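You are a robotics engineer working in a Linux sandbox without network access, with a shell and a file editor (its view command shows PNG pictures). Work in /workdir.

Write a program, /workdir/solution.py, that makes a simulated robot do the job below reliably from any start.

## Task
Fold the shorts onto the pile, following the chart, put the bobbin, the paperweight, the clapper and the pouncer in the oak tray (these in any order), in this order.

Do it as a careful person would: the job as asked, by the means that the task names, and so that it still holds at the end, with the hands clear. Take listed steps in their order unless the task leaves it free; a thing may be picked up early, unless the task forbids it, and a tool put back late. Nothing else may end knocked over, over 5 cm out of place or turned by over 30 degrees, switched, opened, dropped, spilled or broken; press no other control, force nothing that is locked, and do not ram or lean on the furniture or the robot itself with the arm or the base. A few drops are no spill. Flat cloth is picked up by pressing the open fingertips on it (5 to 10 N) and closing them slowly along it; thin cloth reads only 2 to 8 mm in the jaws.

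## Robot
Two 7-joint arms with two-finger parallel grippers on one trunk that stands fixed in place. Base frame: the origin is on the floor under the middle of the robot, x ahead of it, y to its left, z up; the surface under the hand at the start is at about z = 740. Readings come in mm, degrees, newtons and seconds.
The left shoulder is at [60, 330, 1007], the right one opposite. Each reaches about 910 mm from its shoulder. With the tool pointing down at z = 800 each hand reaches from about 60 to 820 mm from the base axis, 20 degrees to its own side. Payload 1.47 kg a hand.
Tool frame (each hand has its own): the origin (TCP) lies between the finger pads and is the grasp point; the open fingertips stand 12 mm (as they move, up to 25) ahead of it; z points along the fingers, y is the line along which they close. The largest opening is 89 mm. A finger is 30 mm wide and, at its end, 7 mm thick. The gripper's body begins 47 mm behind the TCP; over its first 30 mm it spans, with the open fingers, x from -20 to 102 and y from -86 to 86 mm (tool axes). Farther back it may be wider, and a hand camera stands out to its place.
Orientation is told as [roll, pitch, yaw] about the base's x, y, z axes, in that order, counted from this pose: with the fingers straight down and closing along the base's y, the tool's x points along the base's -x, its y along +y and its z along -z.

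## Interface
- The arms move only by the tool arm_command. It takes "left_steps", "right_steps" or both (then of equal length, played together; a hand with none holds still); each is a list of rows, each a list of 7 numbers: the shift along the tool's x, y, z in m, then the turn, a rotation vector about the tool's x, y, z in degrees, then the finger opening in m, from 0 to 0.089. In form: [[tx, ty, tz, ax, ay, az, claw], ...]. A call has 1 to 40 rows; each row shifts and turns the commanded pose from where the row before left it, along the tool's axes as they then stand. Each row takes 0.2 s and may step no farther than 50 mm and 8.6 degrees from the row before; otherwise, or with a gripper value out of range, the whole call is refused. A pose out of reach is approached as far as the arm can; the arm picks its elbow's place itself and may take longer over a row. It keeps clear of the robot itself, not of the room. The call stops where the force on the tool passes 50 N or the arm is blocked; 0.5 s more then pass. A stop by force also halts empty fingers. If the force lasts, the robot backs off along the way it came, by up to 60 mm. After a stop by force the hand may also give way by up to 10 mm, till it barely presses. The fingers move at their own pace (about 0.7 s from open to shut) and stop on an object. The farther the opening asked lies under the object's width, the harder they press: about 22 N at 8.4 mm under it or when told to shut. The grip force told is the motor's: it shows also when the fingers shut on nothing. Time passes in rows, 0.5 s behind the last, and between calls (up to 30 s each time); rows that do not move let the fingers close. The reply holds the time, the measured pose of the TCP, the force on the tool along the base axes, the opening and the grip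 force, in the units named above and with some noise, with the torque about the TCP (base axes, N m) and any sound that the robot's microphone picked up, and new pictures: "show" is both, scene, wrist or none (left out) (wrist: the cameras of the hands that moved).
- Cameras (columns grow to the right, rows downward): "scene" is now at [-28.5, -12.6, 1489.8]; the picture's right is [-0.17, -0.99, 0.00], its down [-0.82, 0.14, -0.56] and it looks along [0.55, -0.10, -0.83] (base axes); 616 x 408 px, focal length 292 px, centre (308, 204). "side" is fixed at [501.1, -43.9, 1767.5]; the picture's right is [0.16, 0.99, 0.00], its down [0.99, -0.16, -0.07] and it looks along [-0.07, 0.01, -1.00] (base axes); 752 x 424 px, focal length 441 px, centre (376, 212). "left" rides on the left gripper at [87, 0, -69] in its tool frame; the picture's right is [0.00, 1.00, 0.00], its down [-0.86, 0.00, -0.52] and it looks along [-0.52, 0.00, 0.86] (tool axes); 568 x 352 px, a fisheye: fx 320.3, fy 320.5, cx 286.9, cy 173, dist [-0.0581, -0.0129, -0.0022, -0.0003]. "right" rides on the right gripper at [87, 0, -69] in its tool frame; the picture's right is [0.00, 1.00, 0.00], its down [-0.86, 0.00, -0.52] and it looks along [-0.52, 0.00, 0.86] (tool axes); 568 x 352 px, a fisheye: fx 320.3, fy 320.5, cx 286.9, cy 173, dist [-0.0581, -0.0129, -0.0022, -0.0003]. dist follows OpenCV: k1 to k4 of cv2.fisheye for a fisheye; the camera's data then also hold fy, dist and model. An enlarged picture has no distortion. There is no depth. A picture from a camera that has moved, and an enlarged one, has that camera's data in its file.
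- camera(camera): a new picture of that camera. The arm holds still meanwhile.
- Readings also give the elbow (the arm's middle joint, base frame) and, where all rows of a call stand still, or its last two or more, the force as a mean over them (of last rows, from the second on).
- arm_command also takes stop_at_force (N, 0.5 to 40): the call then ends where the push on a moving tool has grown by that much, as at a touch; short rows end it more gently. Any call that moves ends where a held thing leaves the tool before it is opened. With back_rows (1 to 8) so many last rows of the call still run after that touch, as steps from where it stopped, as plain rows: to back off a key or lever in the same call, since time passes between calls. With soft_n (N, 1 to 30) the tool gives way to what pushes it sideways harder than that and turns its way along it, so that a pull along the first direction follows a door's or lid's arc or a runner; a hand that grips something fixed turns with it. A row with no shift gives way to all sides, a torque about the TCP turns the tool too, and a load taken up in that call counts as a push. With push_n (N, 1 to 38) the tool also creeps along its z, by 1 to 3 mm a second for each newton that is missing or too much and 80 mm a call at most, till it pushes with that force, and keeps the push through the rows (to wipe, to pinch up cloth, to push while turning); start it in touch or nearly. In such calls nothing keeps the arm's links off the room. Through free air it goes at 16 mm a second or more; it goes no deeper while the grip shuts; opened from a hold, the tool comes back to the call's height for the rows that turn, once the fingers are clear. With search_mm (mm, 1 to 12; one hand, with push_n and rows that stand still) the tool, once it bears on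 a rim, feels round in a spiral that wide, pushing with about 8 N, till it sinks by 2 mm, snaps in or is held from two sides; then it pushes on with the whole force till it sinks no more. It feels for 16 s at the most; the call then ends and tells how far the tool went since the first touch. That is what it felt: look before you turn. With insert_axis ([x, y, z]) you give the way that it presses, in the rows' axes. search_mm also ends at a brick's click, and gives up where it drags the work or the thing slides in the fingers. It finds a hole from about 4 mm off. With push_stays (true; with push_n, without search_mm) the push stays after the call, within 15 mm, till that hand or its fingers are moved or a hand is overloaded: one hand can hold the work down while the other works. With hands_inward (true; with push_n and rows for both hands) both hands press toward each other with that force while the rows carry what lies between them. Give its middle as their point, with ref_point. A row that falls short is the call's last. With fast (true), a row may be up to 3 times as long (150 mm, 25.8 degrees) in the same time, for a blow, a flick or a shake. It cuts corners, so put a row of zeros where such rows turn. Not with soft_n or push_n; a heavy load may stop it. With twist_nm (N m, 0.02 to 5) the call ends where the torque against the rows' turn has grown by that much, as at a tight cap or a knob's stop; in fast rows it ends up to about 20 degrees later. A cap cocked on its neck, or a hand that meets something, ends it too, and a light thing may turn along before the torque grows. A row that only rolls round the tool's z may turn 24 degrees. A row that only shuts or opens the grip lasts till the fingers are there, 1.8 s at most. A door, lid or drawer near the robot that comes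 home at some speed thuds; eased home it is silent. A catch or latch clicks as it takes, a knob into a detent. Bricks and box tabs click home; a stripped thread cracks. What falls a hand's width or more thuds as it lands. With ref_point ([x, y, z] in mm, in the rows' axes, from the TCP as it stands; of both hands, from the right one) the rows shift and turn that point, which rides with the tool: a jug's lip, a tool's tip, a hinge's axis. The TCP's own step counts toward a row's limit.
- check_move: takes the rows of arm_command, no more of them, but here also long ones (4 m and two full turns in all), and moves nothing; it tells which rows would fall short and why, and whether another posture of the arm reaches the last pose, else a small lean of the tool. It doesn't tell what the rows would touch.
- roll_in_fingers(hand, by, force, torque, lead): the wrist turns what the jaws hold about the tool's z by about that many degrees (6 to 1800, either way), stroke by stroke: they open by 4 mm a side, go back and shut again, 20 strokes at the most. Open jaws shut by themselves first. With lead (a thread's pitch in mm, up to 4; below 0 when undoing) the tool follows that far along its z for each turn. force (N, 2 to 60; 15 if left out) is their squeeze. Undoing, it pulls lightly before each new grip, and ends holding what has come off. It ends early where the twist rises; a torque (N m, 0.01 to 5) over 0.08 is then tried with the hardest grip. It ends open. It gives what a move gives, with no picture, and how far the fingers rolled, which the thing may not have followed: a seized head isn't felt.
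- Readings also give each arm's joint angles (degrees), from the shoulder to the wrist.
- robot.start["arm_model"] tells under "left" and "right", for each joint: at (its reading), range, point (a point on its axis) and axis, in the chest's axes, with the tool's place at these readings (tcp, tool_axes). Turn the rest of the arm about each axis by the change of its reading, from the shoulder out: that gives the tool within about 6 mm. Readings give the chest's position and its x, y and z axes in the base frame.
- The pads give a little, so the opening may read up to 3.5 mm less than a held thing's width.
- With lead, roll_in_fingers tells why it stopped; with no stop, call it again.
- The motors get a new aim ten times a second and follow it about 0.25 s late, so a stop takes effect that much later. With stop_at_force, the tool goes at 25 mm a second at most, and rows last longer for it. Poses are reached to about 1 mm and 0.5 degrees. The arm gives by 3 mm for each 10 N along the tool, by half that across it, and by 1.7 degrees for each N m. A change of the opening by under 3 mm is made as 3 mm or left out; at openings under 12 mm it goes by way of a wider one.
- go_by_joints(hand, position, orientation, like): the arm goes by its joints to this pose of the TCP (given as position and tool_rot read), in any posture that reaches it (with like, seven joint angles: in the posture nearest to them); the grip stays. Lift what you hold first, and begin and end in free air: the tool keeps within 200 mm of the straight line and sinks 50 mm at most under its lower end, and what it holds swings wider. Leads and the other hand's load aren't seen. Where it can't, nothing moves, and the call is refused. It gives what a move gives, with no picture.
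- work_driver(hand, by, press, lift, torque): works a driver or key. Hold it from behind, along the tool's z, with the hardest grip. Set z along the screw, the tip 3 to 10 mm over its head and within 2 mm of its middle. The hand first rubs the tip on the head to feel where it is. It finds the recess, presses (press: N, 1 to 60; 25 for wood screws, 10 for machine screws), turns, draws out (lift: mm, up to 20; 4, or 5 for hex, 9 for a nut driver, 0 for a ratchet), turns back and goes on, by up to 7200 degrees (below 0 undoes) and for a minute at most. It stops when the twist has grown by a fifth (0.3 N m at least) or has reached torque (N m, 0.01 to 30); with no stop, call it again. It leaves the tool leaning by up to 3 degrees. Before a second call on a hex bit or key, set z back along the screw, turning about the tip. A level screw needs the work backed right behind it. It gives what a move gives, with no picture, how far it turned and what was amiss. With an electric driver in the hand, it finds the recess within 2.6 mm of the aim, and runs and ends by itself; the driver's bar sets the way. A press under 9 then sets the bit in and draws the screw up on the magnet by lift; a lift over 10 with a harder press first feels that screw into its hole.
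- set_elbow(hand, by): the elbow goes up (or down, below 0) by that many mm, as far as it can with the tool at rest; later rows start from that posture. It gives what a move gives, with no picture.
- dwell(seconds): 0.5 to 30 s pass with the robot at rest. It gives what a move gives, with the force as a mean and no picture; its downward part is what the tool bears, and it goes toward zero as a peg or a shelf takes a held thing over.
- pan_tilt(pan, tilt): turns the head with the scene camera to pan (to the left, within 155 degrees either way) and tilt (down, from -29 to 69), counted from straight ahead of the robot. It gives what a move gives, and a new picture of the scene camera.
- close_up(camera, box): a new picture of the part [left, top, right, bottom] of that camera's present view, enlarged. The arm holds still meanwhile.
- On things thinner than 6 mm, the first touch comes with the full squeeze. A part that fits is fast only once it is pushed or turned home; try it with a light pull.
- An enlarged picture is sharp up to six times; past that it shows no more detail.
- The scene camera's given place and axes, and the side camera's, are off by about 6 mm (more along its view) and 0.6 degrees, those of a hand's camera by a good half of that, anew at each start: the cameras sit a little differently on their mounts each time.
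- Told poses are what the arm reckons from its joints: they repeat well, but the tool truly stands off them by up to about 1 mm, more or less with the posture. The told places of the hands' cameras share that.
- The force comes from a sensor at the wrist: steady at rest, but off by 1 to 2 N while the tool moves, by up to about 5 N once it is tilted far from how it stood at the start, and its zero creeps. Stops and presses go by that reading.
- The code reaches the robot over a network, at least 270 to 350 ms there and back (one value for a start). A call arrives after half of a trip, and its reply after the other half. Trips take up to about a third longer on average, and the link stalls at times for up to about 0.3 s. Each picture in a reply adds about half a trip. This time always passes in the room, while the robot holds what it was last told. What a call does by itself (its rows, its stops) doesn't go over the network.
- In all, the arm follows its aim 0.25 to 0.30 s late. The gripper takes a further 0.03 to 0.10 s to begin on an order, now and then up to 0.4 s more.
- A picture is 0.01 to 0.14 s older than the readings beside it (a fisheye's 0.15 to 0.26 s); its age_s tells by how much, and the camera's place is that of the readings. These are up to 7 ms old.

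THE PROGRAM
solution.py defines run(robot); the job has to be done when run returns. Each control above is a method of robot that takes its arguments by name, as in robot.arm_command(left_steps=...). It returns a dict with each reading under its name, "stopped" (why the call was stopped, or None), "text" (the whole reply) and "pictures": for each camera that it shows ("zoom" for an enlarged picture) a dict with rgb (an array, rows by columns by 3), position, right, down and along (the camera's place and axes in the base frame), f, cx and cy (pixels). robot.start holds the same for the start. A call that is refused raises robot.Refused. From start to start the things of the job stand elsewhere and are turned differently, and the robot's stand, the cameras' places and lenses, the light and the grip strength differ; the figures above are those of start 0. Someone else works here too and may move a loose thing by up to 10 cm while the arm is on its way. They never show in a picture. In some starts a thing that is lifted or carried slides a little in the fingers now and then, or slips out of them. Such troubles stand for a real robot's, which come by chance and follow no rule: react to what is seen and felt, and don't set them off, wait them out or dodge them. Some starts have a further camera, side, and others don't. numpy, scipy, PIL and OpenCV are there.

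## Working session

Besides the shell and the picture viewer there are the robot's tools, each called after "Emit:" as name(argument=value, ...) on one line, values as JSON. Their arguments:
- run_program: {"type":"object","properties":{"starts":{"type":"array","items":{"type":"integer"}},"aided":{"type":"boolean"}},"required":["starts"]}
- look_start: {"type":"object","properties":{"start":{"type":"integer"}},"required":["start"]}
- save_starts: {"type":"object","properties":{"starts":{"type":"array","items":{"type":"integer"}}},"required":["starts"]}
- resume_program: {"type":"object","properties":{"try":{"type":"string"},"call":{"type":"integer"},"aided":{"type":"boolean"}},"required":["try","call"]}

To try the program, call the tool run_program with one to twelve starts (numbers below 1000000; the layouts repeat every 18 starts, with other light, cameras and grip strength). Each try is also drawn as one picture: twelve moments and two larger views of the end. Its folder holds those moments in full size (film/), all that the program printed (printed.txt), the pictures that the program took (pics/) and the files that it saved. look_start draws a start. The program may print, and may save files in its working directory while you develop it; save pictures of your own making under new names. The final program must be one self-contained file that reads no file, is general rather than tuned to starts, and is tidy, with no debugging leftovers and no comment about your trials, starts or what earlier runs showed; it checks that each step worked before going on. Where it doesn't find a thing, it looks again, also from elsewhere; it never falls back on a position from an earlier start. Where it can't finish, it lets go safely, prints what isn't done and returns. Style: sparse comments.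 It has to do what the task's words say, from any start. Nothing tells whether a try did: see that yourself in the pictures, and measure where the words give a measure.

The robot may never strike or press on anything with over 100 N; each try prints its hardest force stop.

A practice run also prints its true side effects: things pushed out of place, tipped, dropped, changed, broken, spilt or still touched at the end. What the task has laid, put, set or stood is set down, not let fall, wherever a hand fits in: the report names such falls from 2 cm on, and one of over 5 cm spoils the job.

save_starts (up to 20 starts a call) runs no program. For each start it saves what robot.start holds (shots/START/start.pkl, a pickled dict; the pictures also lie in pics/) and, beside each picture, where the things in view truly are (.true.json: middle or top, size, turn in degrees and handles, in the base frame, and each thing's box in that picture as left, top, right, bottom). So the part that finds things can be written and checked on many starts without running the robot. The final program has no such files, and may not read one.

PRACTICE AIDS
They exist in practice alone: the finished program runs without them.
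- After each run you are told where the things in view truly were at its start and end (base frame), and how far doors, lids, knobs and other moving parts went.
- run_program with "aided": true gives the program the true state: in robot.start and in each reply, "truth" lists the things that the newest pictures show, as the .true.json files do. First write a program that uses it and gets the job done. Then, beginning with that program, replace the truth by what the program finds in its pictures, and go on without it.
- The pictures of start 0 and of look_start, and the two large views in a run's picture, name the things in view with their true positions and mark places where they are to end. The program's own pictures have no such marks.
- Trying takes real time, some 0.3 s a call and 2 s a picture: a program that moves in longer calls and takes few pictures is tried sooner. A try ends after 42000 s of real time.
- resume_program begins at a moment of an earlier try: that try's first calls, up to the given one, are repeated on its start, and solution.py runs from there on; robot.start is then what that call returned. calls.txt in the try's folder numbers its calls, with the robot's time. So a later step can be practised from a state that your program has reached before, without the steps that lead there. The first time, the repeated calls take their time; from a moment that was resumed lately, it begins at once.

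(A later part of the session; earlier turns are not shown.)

```bash
cd /workdir; cat src/cloth1.py src/things0.py src/dev.py src/e9.py
```

```text
def touch_height(R, opening):
    return TABLE - R[2, 2] * (26.5 - 14 * (opening / OPEN) ** 3) + abs(R[2, 0]) * 15


def pinch(arms, grips, opening, toe=0.0, push=6):
    """grips: hand -> (where the inner finger stands, way to the cloth's edge, axes); toe lowers the outer finger."""
    ways = {}
    for hand, (point, outward, R) in grips.items():
        R = about(np.cross(UP, outward), toe) @ R
        p = point + outward * opening / 2 - nib(R)
        p[2] = touch_height(R, opening) + np.sin(np.radians(toe)) * opening / 2
        ways[hand] = [(p + 45 * UP, R, opening), (p + 14 * UP,), (p + 4 * UP,), (p + UP,)]
    arms.move(ways)
    widths = [opening, *np.linspace(opening, 14, int(opening / 8) + 1), 0, 0]
    poses = {}
    for hand, (_, outward, _) in grips.items():
        p, R = arms.pose(hand)
        poses[hand] = [(p - outward * (opening - w) / 2, R, w) for w in widths]
    arms.play(poses, push_n=push)
    return {hand: arms.pose(hand)[0] + nib(arms.pose(hand)[1]) for hand in grips}


def let_go(arms, outward, opening, sweep=8):
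    ways = {}
    for hand, out in outward.items():
        p = arms.pose(hand)[0]
        ways[hand] = [(p + 2 * UP, None, opening), (p + 5 * UP,), (p + 8 * UP,), (p + 18 * UP + out * sweep / 2,),
                      (p + 45 * UP + out * sweep,)]
    arms.move(ways)


def slide_leg(arms, F, hem, shift):
    R = tool(F.angle + 90)
    p = F.at(50, 65 - hem)
    p[2] = touch_height(R, 56)
    arms.go('right', (p + 70 * UP, R, 56), (p + 27 * UP,), (p + 7 * UP,), (p + UP,))
    arms.play({'right': [(*arms.pose('right'), 56)] * 2}, push_n=3)
    p = arms.pose('right')[0] + shift
    arms.go('right', (p,), (p + 10 * UP,), (p + 55 * UP,), step=28)


def leg_on_leg(arms, F, hem, waist, length, hem_corner, waist_corner):
    pitch = next((a for a in range(0, 30) if in_reach('left', hem_corner + 20 * F.u + 30 * UP, tool(F.angle + 155, a))), 30)
    Rl = tool(F.angle + 155, pitch)
    Rr = tool(min(F.angle - 15, bearing(waist_corner - SHOULDER['right']) - 12), -10)
    arms.swing('right', waist_corner - 40 * F.u + 10 * F.v + 125 * UP, Rr, elbow_out=55)
    arms.swing('left', hem_corner + 35 * F.u + 190 * F.v + 130 * UP, Rl)
    arms.go('left', (hem_corner + 25 * F.u + 70 * F.v + 90 * UP,))
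    held = pinch(arms, {'left': (hem_corner + 26 * F.u + 22 * F.v, Rl[:, 1], Rl),
                        'right': (waist_corner - 18 * F.u + 22 * F.v, -F.v, Rr)}, 46)
    a, b = hem - 22, waist - 22
    first = max(-b + 13, F.local(held['left'])[1] + 10)
    left = [(first, a - b + 17, 160, 0.9 * pitch, 8), (max(-22, first + 15), a - 18, 172, 0.6 * pitch, 28),
            (max(32, first + 45), a - 16, 185, 0.5 * pitch, 30),
            (b, a - b + 17, 195, 10, 15), (a - 18, 40, 200, 10, 3), (a + 12, 15, 200, 10, 0)]
    right = [(-b + 10, 18), (-22, b - 17), (30, b - 17), (b - 8, 28), (b + 3, 20), (b + 6, 17)]
    arms.move({'left': [held_at(held['left'] + 25 * UP, Rl)]
               + [held_at(F.at(14, v, h), about(F.u, -roll) @ tool(F.angle + yaw, lean)) for v, h, yaw, lean, roll in left],
               'right': [held_at(held['right'] + 6 * UP, Rr)] + [held_at(F.at(length - 15, v, h), Rr) for v, h in right]}, step=35)
    let_go(arms, {'left': F.v, 'right': F.v}, 40)
    arms.move({'left': [(F.at(30, hem + 10, 140),)], 'right': [(F.at(length - 110, waist - 50, 150),)]})
    arms.swing('left', F.at(130, hem + 160, 170), tool(F.angle - 90))


def hems_up(arms, F, hem, crease):
    axes = {'left': tool(F.angle - 90), 'right': tool(F.angle + 90)}
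    held = pinch(arms, {'left': (F.at(45, hem - 40), -F.u, axes['left']),
                        'right': (F.at(45, 51), -F.u, axes['right'])}, 62, toe=4)
    end = 2 * crease - 28

    def ways(path):
        return {hand: [(*leaned(hand, F.at(u, F.local(point)[1], h), axes[hand]), claw) for u, h, claw in path]
                for hand, point in held.items()}
    arms.move(ways([(50, 18, 0), (90, 62, 0), (crease - 7, crease - 37, 0), (crease + 25, crease - 35, 0),
                    (end - 47, 72, 0), (end - 14, 42, 0), (end, 34, 0)]), step=30)
    arms.move(ways([(end, 35, 44), (end + 1, 37, 44), (end + 4, 38, 44), (end + 25, 42, 44), (end + 45, 55, 44),
                    (end + 45, 95, 44), (end + 10, 150, 44)]))
    arms.swing('left', vec(450, 300, 980), tool(180))


def carry(arms, grip, outward, yaw, opening, goal, onward, end_yaw, hang, drag, tilt, toe=0, peek=lambda *a: None):
    R = tool(yaw)
    arms.swing('right', grip + outward * opening / 2 + 130 * UP, R, elbow_out=40 if abs(wrap(yaw)) < 45 else 0)
    t = pinch(arms, {'right': (grip, outward, R)}, opening, toe=toe)['right']
    top = hang + 75
    arms.go('right', *(leaned('right', t - back * outward + h * UP - vec(near, 0, 0), R)
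                       for back, h, near in ((5, 25, 0), (30, 100, 5), (45, hang - 10, 20), (30, top - 20, 45))), step=30)
    peek(t + 130 * UP, 200)

    def over(back, h, lean):
        return leaned('right', goal - back * onward + h * UP, about(np.cross(UP, onward), lean) @ tool(end_yaw))
    run = hang + drag
    start = over(run, hang + 45, 0)
    halfway = (t + start[0]) / 2 * (0.9, 1, 0) + (TABLE + top) * UP
    arms.go('right', leaned('right', halfway, tool((yaw + end_yaw) / 2)), start, step=30, turn=7)
    peek(goal - 150 * onward + 100 * UP, 200)
    arms.go('right', over(run, hang - 5, 0), over(run - 45, hang - 30, tilt / 4), over(run / 2, hang / 2, tilt * 0.7), step=30)
    peek(goal - 100 * onward + 50 * UP, 200)
    arms.go('right', over(35, 36, tilt), over(0, 20, tilt), step=30)
    peek(goal - 80 * onward + 20 * UP, 170)
    p, R = arms.pose('right')
    gap = 34 if tilt > 10 else 50
    p = p + 2 * UP + gap / 2 * np.sin(np.radians(tilt)) * 0.6 * UP
    arms.go('right', (p, None, gap), (p + UP,), (p + 2 * UP,), (p + 4 * UP + 12 * onward,), (p + 12 * UP + 35 * onward,),
            drawn_in('right', p + 40 * UP + 55 * onward, R), drawn_in('right', p + 110 * UP + 55 * onward, R))


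THINGS = {'clapper': (38, 118, 32, 8), 'paperweight': (42, 42, 36, 4), 'pouncer': (36, 48, 26, 5), 'bobbin': (38, 38, 40, 10)}
SPOTS = ({'clapper': (0, -33), 'paperweight': (0, 31), 'pouncer': (54, 31), 'bobbin': (-56, 31)},
         {'clapper': (0, -52), 'paperweight': (0, 6), 'pouncer': (33, 54), 'bobbin': (-39, 52)})


def rect(t):
    a, b = t['size'][:2]
    g = np.stack(np.meshgrid(np.linspace(-a / 2, a / 2, 20), np.linspace(-b / 2, b / 2, 20)), -1).reshape(-1, 2)
    if a == b:
        g = g[np.linalg.norm(g, axis=1) <= a / 2 + 0.1]
    return Frame(vec(*t['centre']), t['yaw']).at(g[:, :1], g[:, 1:])


def grip_pose(point, R, tips):
    p = point - R[:, 2] * 12
    p[2] = touch_height(R, 40) + tips
    return p, R


def things(robot, arms, eyes, F):
    arms.swing('right', vec(430, -420, 1020), tool(170))
    eyes.look('left', F.at(280, 380), 340, swing=True)
    eyes.look('left', F.at(80, 400), 340)
    eyes.take('scene')
    for name, (across, along, tall, tips) in THINGS.items():
        t = robot.truth['oak tray']
        eyes.look('left', vec(*t['centre'][:2], TABLE), 290)
        t = robot.truth['oak tray']
        out = bearing(vec(*t['centre']) - SHOULDER['left'])
        T = Frame(vec(*t['centre'][:2], TABLE), out + wrap(t['yaw'] - out, 90))
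        spot = T.at(*SPOTS[abs(wrap(t['yaw'] - T.angle, 180)) > 45][name])
        pitch = next(a for a in range(0, 40) if in_reach('left', spot + 90 * UP, tool(T.angle + 180, a)))
        t = robot.truth[name]
        at = vec(*t['centre'][:2], TABLE)
        others = np.concatenate([rect(robot.truth[k]) for k in (*THINGS, 'oak tray') if k != name])
        natural = bearing(at - SHOULDER['left']) + 180
        if name == 'clapper':
            yaws = [natural + wrap(t['yaw'] - natural, 180)]
        elif name == 'pouncer':
            yaws = [natural + wrap(t['yaw'] + 90 - natural, 180)]
        else:
            yaws = natural + np.arange(-75, 76, 15)

        def room(yaw):
            d = np.abs(np.abs(Frame(at, yaw).local(others)) - (0, across / 2 + 17)) - (15, 6)
            return min(np.linalg.norm(np.maximum(d, 0), axis=1).min(), 20) - abs(yaw - natural) / 50
        yaw = max(yaws, key=room)
        log(name, 'room', room(yaw), 'pitch', pitch)
        p, R = grip_pose(at, tool(yaw, pitch), tips)
        arms.travel('left', p + 125 * UP, R, OPEN)
        eyes.take('left')
        arms.go('left', (p + 45 * UP, R, across + 24))
        arms.go('left', (p,), stop_at_force=8)
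        arms.play({'left': [(*arms.pose('left'), w) for w in (across + 10, across, 0, 0)]})
        arms.go('left', (p + 20 * UP,), (p + 58 * UP,), step=25)
        q, Q = grip_pose(spot, tool(T.angle + 180, pitch), tips + 4)
        arms.travel('left', q + 54 * UP, Q)
        eyes.take('left')
        arms.go('left', (q + 25 * UP,))
        arms.go('left', (q - 4 * UP,), step=4, stop_at_force=4)
        q, w = arms.pose('left')[0], arms.width('left')
        arms.go('left', (q, None, w + 11), (q,), (q + 25 * UP,), (q + 62 * UP,))
    eyes.look('left', T.origin, 290)
    arms.travel('left', vec(420, 330, 1020), tool(180))
    zoom(robot, T.origin, 130)

import time, pickle
np.set_printoptions(precision=1,suppress=True,linewidth=190)
LOG=open('log.txt','w')
def log(*a,**k): print(*a,file=LOG,flush=True)
class Spy:
    def __init__(s,robot):
        s.robot=robot; s.start=robot.start; s.Refused=robot.Refused; s.t0=time.time(); s.n=0; s.bad=0; s.truth={}
        s.note(robot.start)
    def note(s,r):
        if 'left_position' in r: s.last={k:v for k,v in r.items() if k not in('text','pictures','truth')}
        for t in r.get('truth',[]):
            k=t['name']
            if k=='folded grey shorts': k+=str(int(t['centre'][2]>755))
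            s.truth[k]=t
    def __getattr__(s,name):
        def call(**kw):
            s.n+=1
            r=getattr(s.robot,name)(**kw); s.note(r)
            hs=[h for h in HANDS if h+'_steps' in kw or kw.get('hand')==h]
            for h in hs:
                log(f"#{s.n} {name[:5]} t={r['clock']} rt={time.time()-s.t0:.0f} {h[0]} p={[round(a) for a in r[h+'_position']]} r={[round(a) for a in r[h+'_tool_rot']]} F={r[h+'_contact_force']} w={r[h+'_grip_width']} g={r[h+'_gripper_force']} q={[int(a) for a in r[h+'_joint angles']]} ey={r.get(h+'_elbow',[0,0])[1]:.0f}".replace(', ',','),r['stopped'] or '',[f'{k}: {v}' for k,v in r.items() if 'reach' in k or 'sound' in k or 'heard' in k] or '',flush=True)
            if name=='arm_command' and ((r['stopped'] and 'stop_at_force' not in kw) or any('out of reach' in k for k in r)): print('#',s.n,r['stopped'],[k[:200] for k in r if 'reach' in k]); s.bad+=1
            if s.bad>3: raise SystemExit('stopped')
            if name in('camera','close_up'):
                c=kw['camera']; p=r['pictures'].get(c) or r['pictures']['zoom']
                cv2.imwrite(f'v{s.n:03d}_{c}.png',p['rgb'][:,:,::-1])
                pickle.dump({**s.last,**{k:v for k,v in r.items() if k!='text'}},open(f'v{s.n:03d}_{c}.pkl','wb'))
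                t=[t for t in r.get('truth',[]) if t['name']=='blue shorts']
                if t: t=t[0]; log(f"#{s.n} {c} truth",*[str(np.array(t[k]).astype(int).tolist()).replace(', ',',') for k in('centre','own_corners','neck','top_z')])
            return r
        return call
def zoom(robot,centre,half):
    if 'cam' not in robot.__dict__: robot.cam=robot.start['pictures']['scene'] if 'scene' in robot.start.get('pictures',{}) else robot.camera(camera='scene')['pictures']['scene']
    c=robot.cam
    d=np.array(centre)-c['position']; z=d@c['along']
    u=c['cx']+c['f']*(d@c['right'])/z; v=c['cy']+c['f']*(d@c['down'])/z
    H,W=c['rgb'].shape[:2]; hv=half*c['f']/z; hu=hv*W/H
    u=np.clip(u,hu,W-hu); v=np.clip(v,hv,H-hv)
    robot.close_up(camera='scene',box=[int(a) for a in (u-hu,v-hv,u+hu,v+hv)])
VAR={1:dict(k='A',d=50,tilt=35,drag=50),3:dict(k='A',d=42,tilt=20,drag=80),5:dict(k='A',d=42,tilt=40,drag=60,du=8),7:dict(k='A',d=50,tilt=30,drag=100,du=-10),
 0:dict(k='A',d=36,tilt=30,drag=70,toe=4),17:dict(k='A',d=45,tilt=30,drag=70),
 4:dict(k='C',d=35,tilt=35,drag=80),9:dict(k='C',d=30,tilt=30,drag=60,dv=12),6:dict(k='C',d=35,tilt=42,drag=80),12:dict(k='C',d=28,tilt=30,drag=80,dv=8)}
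def run(robot):
    import os
    V=VAR.get(globals().get('n',None) if 'Fake' in globals() else int(os.getcwd().split('start')[-1]),VAR[17])
    robot=Spy(robot); arms=Arms(robot); eyes=Eyes(arms)
    scene=eyes.take('scene'); G=Frame(vec(500,-200,TABLE),0)
    pts,cut=blue_outline([scene],G)
    lo,hi=pts.min(0),pts.max(0); G=Frame(G.at(lo[0],(lo[1]+hi[1])/2),0); log('coarse',G.origin,len(cut))
    P,size,whole=find_pile([scene],vec(550,-600,TABLE))
    arms.travel('left',vec(430,300,1020),tool(140))
    P,size,whole=find_pile([eyes.look('right',P.origin,360,swing=True)],P.origin); log('pile',P.origin,P.angle,size,whole,eyes.errors)
    P=Frame(P.at(0,-3),P.angle+1.5)
    pts=eyes.shorts(G,[(280,0),(70,0)])
    hl,hr,wl,wr=(corner(pts,w) for w in((-1,1),(-1,-1),(1,1),(1,-1)))
    F=Frame(G.at(*(hl+hr)/2),G.angle+bearing(hl-hr+wl-wr)-90)
    hem,waist,length=np.linalg.norm(hl-hr)/2,np.linalg.norm(wl-wr)/2,np.linalg.norm(wl+wr-hl-hr)/2
    log('shorts',F.origin,F.angle,hem,waist,length)
    H,W=G.at(*hr),G.at(*wr)
    slide=max(100,np.interp(H[0],(250,300,350),(-305,-360,-392))-H[1])
    slide_leg(arms,F,hem,slide*F.v+np.interp(H[0],(250,350),(22,8))*F.u)
    pts=eyes.shorts(F,[(280,-30),(60,-10)])
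    H,W=F.at(*corner(pts,(-1,-1))),F.at(*corner(pts,(1,-1))); log('slid',H,W)
    leg_on_leg(arms,F,hem,waist,length,H,W)
    pts=eyes.shorts(F,[(270,110),(80,120)],swing=True)
    log('fold1',pts.min(0),pts.max(0),len(pts),[corner(pts,w) for w in((-1,1),(-1,-1),(1,1),(1,-1))])
    arms.go('right',(F.at(20,30,130),tool(F.angle+90),62))
    hems_up(arms,F,hem,155 if V['k']=='C' else 142)
    pts=eyes.shorts(F,[(240,115)],15)
    log('fold2',pts.min(0),pts.max(0),pts.mean(0),len(pts))
    cu,cv=pts.mean(0); mu=(pts[:,0].min()+pts[:,0].max())/2; d=V['d']; peek=lambda c,h:zoom(robot,c,h)
    if V['k']=='A':
        u=cu-4+V.get('du',0); edge=pts[np.abs(pts[:,0]-u)<15][:,1].min()
        carry(arms,F.at(u,edge+d),-F.v,F.angle+180,d+22,P.at(u-mu,122-d),P.v,P.angle+180,230-d+8,V['drag'],V['tilt'],V.get('toe',0),peek)
    else:
        v=cv-3+V.get('dv',0); edge=pts[np.abs(pts[:,1]-v)<15][:,0].min()
        carry(arms,F.at(edge+d+5,v),-F.u,F.angle+270,d+25,P.at(-121+d,14-V.get('dv',0)),-P.u,P.angle+90,190,V['drag'],V['tilt'],0,peek)
    pts=eyes.shorts(P,[(0,0)],swing=True)
    log('laid',pts.min(0),pts.max(0),box(pts)); print('laid',pts.min(0),pts.max(0))
    arms.go('right',drawn_in('right',P.at(-150,-100,300),tool(190)))
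    zoom(robot,P.origin,170)
    things(robot,arms,eyes,F)
```

```bash
cd /workdir; cat src/fake.py tf.py kin.py fin.py; cat tl.py; ls runs | tail -30
```

```text
"""kinematic stand-in for the robot: checks reach, joint limits and arm gaps"""
import sys,pickle,json,numpy as np
sys.path.insert(0,'/workdir')
from kin import Kin,rot,R0
from scipy.spatial.transform import Rotation as Rot
class Fake:
    class Refused(Exception): pass
    def __init__(s,n,truth=None):
        s.start=pickle.load(open(f'/workdir/shots/{n}/start.pkl','rb')); s.K={h:Kin(s.start,h) for h in('left','right')}
        s.q={h:np.array(s.start[h+'_joint angles']) for h in s.K}; s.w={h:89. for h in s.K}; s.t=0; s.warn=[]; s.calls=0
        s.start['truth']=s.truth=truth or []; s.mingap=999; s.maxy=0; s.maxj7=0; s.trace=[]
    def chain(s,h):
        t,R,P,A=s.K[h].fk(s.q[h]); pts=[P[0]-[0,0,260],P[0],P[2],P[3],P[4],P[6],t-R[:,2]*50]
        return np.concatenate([np.linspace(a,b,10) for a,b in zip(pts,pts[1:])])
    def check(s):
        g=np.linalg.norm(s.chain('left')[:,None]-s.chain('right')[None],axis=2).min()
        if g<s.mingap: s.mingap=g; s.gapcall=s.calls
        y=s.chain('left')[:,1].max()
        if y>s.maxy and s.calls>2: s.maxy=y; s.ycall=s.calls
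        for h in s.K:
            s.maxj7=max(s.maxj7,abs(s.q[h][6])); s.trace.append((s.calls,h,*s.K[h].fk(s.q[h])[:2],s.w[h]))
    def reply(s,**kw):
        r={'clock':round(s.t,1),'stopped':None,'truth':s.truth,'pictures':s.start['pictures'],**kw}
        for h in s.K:
            t,R,_,_=s.K[h].fk(s.q[h])
            r.update({h+'_position':t.round(1).tolist(),h+'_tool_rot':Rot.from_matrix(R@R0).as_euler('xyz',degrees=True).round(1).tolist(),h+'_contact_force':[0,0,0],h+'_grip_width':max(s.w[h],3),h+'_gripper_force':0,h+'_joint angles':s.q[h].tolist()})
        return r
    def arm_command(s,**kw):
        s.calls+=1
        hs=[h for h in s.K if h+'_steps' in kw]; cur={h:s.K[h].fk(s.q[h])[:2] for h in hs}; extra={}
        assert len(kw[hs[0]+'_steps'])<=40
        for i in range(len(kw[hs[0]+'_steps'])):
            for h in hs:
                r=np.array(kw[h+'_steps'][i]); p,R=cur[h]
                assert np.linalg.norm(r[:3])<=0.05 and (np.linalg.norm(r[3:6])<=8.6 or (np.abs(r[:5]).max()<1e-6 and abs(r[5])<=24)) and 0<=r[6]<=0.089,r
                p=p+R@r[:3]*1000; R=R@Rot.from_rotvec(r[3:6],degrees=True).as_matrix(); cur[h]=p,R
                s.q[h],e=s.K[h].ik(p,R,s.q[h],n=40); s.w[h]=r[6]*1000
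                if e>3: s.warn.append((s.calls,h,i,round(e),p.round().tolist(),s.q[h].round().tolist())); extra={h+' hand out of reach':1}
            s.t+=0.2; s.check()
            if extra: break
        s.t+=0.9
        return s.reply(**extra)
    def go_by_joints(s,hand,position,orientation,like):
        s.calls+=1
        q,e=s.K[hand].ik(np.array(position),rot(orientation),like,pull=np.array(like))
        if e>3: s.warn.append((s.calls,hand,'joints',round(e),np.round(position).tolist(),q.round().tolist()))
        q0=s.q[hand]
        for f in np.linspace(0,1,12): s.q[hand]=q0+(q-q0)*f; s.check()
        s.t+=5; return s.reply()
    def camera(s,camera): s.calls+=1; return s.reply()
    def close_up(s,camera,box): s.calls+=1; return s.reply()
    def dwell(s,seconds): s.calls+=1; return s.reply()
import sys,json,io,contextlib
sys.path.insert(0,'src')
from fake import Fake
exec(open('solution.py').read())
PILES=[(497,-600,-10),(470,-638,15),(594,-663,3),(412,-650,-10),(700,-655,-31),(535,-540,3),(495,-490,9),(615,-646,-3),(588,-604,0),(630,-648,26),(414,-648,1),(552,-644,-4),(580,-538,-15),(455,-545,1),(616,-630,4),(455,-715,-14),(552,-620,0),(712,-628,1)]
cv2.imwrite=lambda *a:None; pickle.dump=lambda *a:None
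def poly(P):
    m=np.zeros((900,900),np.uint8); cv2.fillPoly(m,[np.int32(P)[:,::-1]+450],1); return np.argwhere(m)-450.
half=[(0,28),(0,240),(125,227),(145,212),(250,195),(329,147),(364,147),(364,0),(140,0)]
for n in [int(a) for a in sys.argv[1:]] or range(18):
    T=json.load(open(f'shots/{n}/all.json')); c=np.array(T['blue shorts']['own_corners']); S=Frame(vec(c[0,0],(c[0,1]+c[1,1])/2,740),0)
    T.setdefault('oak tray',{'name':'oak tray','centre':[765,100,752],'size':[190,150,25],'yaw':-100})
    state={'s':'flat','slide':0}
    def blue_outline(pics,frame,level=0):
        h=np.array(half,float); r=h[::-1]*[1,-1]
        if state['slide']: r[-2]+=(-12+state['fw'],state['slide']); r[-4:-2]+=(-10,state['slide']*.5); r[1]-=(18,0)
        P={'flat':np.r_[h,r],'f1':h,'f2':[(140,10),(140,220),(270,240),(364,147),(364,10)]}[state['s']]
        return frame.local(S.at(*poly(P).T[...,None])),[]
    def find_pile(p,near): return Frame(vec(*PILES[n][:2],771),PILES[n][2]),vec(219,242),True
    Eyes.take=lambda s,c:s.arms.robot.camera(camera=c)
    if n==0 or '_o' not in globals(): _o=globals().get('_o') or (slide_leg,leg_on_leg,hems_up)
    def slide_leg(a,F,h,d): _o[0](a,F,h,d); state['slide']=d[1]; state['fw']=d[0]
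    def leg_on_leg(*a): _o[1](*a); state['s']='f1'
    def hems_up(*a): _o[2](*a); state['s']='f2'
    f=Fake(n,[t for t in T.values() if 'centre' in t and t['name']!='blue shorts']); buf=io.StringIO()
    try:
        with contextlib.redirect_stdout(buf): run(f)
    except SystemExit: pass
    print(n,S.origin[:2],'t',round(f.t),'calls',f.calls,'gap',round(f.mingap),f.gapcall,'y',round(f.maxy),f.ycall,'J7',round(f.maxj7),f.warn,flush=True)
    if len(sys.argv)==2: print(open('log.txt').read())
import numpy as np, pickle
from scipy.spatial.transform import Rotation as Rot
R0=np.diag([-1.,1.,-1.])
def rot(rpy): return Rot.from_euler('xyz',rpy,degrees=True).as_matrix()@R0
class Kin:
    def __init__(s,start,hand):
        m=start['arm_model'][hand]
        C=np.array(start['chest axes']).T; c=np.array(start['chest position'])
        s.at=np.array(m['at']); s.range=np.array(m['range'])
        s.pt=np.array(m['point'])@C.T+c; s.ax=np.array(m['axis'])@C.T
        s.ax/=np.linalg.norm(s.ax,axis=1)[:,None]
        s.tcp=C@np.array(m['tcp'])+c; s.R=C@np.array(m['tool_axes']).T
    def fk(s,q):
        R=np.eye(3); t=np.zeros(3); P=[];A=[]
        Rs=Rot.from_rotvec(s.ax*np.radians(np.array(q)-s.at)[:,None]).as_matrix()
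        for i in range(7):
            P.append(R@s.pt[i]+t); A.append(R@s.ax[i])
            t=t+R@(s.pt[i]-Rs[i]@s.pt[i]); R=R@Rs[i]
        return R@s.tcp+t,R@s.R,np.array(P),np.array(A)
    def ik(s,p,R,q0,pull=None,n=80):
        q=np.array(q0,float)
        for k in range(n):
            t,Rt,P,A=s.fk(q)
            e=np.r_[p-t,200*Rot.from_matrix(R@Rt.T).as_rotvec()]
            if np.linalg.norm(e)<0.3 and (pull is None or k>40): break
            J=np.vstack([np.cross(A,t-P).T,200*A.T])
            Ji=J.T@np.linalg.inv(J@J.T+100*np.eye(6))
            d=Ji@e
            if pull is not None and k<40: d+=(np.eye(7)-Ji@J)@np.radians(pull-q)*0.3
            d*=min(1,0.3/max(abs(d).max(),1e-9))
            q=np.clip(q+np.degrees(d),s.range[:,0]+1,s.range[:,1]-1)
        t,Rt,P,A=s.fk(q)
        e=np.r_[p-t,200*Rot.from_matrix(R@Rt.T).as_rotvec()]
        return q,np.linalg.norm(e)
import sys,glob,re
from ov import *
# final top views: python3 fin.py RUN n n n
run=sys.argv[1]; ims=[]
for n in sys.argv[2:]:
    d=f'runs/{run}_start{n}'; L=open(d+'/log.txt').read().split('\n')
    i=max(k for k,l in enumerate(L) if l.startswith('laid')); k=[l for l in L[:i] if ' right truth' in l][-1]; k=int(k.split()[0][1:])
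    T=sorted([t for t in pickle.load(open(sorted(glob.glob(d+'/v*_right.pkl'))[0],'rb'))['truth'] if 'grey' in t['name']],key=lambda t:-t['centre'][2])[0]
    p,r=pic(f'{d}/v{k:03d}_right.pkl'); t=[t for t in r['truth'] if t['name']=='blue shorts'][0]
    U=Frame(vec(*T['centre'][:2],740),T['yaw']+90); v=TopView([p],U,160,42)
    im=np.clip(v.rgb[::-1,::-1,::-1]**0.75*300,0,255).astype(np.uint8).copy()
    cv2.rectangle(im,(160-121,160-110),(160+121,160+110),(0,0,255),1)
    c=U.local(t['own_corners']+[t['neck']])
    for u,w in c: cv2.circle(im,(int(160-w),int(160-u)),3,(0,255,255),1)
    cv2.putText(im,f"{n} z{t['top_z']:.0f}",(3,14),0,0.5,(0,0,200),1); ims.append(im)
    pts=blue_outline([p],U,38)[0]; print(n,pts.min(0),pts.max(0),np.ptp(pts,axis=0),'mid',U.local(t['centre']).round(),t['top_z'],c.round().astype(int).tolist())
cv2.imwrite('view/s.png',mont(ims,5))
import glob,time
from ov import *
exec(open('src/find.py').read())
R={}
for d in sorted(glob.glob(sys.argv[1] if len(sys.argv)>1 else 'runs/014_start*')):
    for f in sorted(glob.glob(d+'/v*_left.pkl')):
        p,r=pic(f)
        if r['left_grip_width']<88: continue
        for t in r['truth']:
            k=t['name']
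            if k not in KINDS: continue
            c=vec(*t['centre']); px=project(p,c)
            if px[1]>190 or px[1]<25 or abs(px[0]-284)>230: continue
            F,s,seen=locate([p],k,c+(13,-9,0),230 if k=='oak tray' else 140)
            if seen<0.95: continue
            ray=p['position']-c; ob=np.degrees(np.arctan2(np.hypot(*ray[:2]),ray[2]))
            da=0 if KINDS[k].round else wrap(F.angle-t['yaw']-(90 if k=='pouncer' else 0),180)
            R.setdefault(k,[]).append((np.hypot(*(F.origin-c)[:2]),abs(da),s,ob,ray[2],t['foot_top_z'][0]>742,(F.origin-c)[:2]@ray[:2]/np.hypot(*ray[:2]),f[5:-9]))
np.set_printoptions(precision=2,suppress=True)
for k,v in R.items():
    A=np.array([x[:7] for x in v],float)
    for nm,m in(('hover',(A[:,4]<230)&(A[:,3]<32)&(A[:,5]==0)),('far',(A[:,4]>=230)&(A[:,5]==0)),('tray',A[:,5]==1)):
        if m.any(): print(k,nm,m.sum(),'err',np.percentile(A[m,0],(50,90,100)),'ang',np.percentile(A[m,1],(50,90,100)),'score',np.percentile(A[m,2],(0,10,50)),'toward cam',A[m,6].mean().round(1))
    print('   worst',[(round(x[0]),round(x[1]),round(x[2],2),round(x[3]),x[7]) for x in sorted(v,key=lambda x:x[2]-x[0]/30)[:3]])
011_start1
011_start2
012_start1
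012_start15
012_start2
012_start4
012_start6
012_start9
013_start1
013_start10
013_start11
013_start13
013_start15
013_start2
013_start3
013_start4
013_start5
013_start6
013_start8
013_start9
014_start0
014_start1
014_start12
014_start17
014_start3
014_start4
014_start5
014_start6
014_start7
014_start9
```

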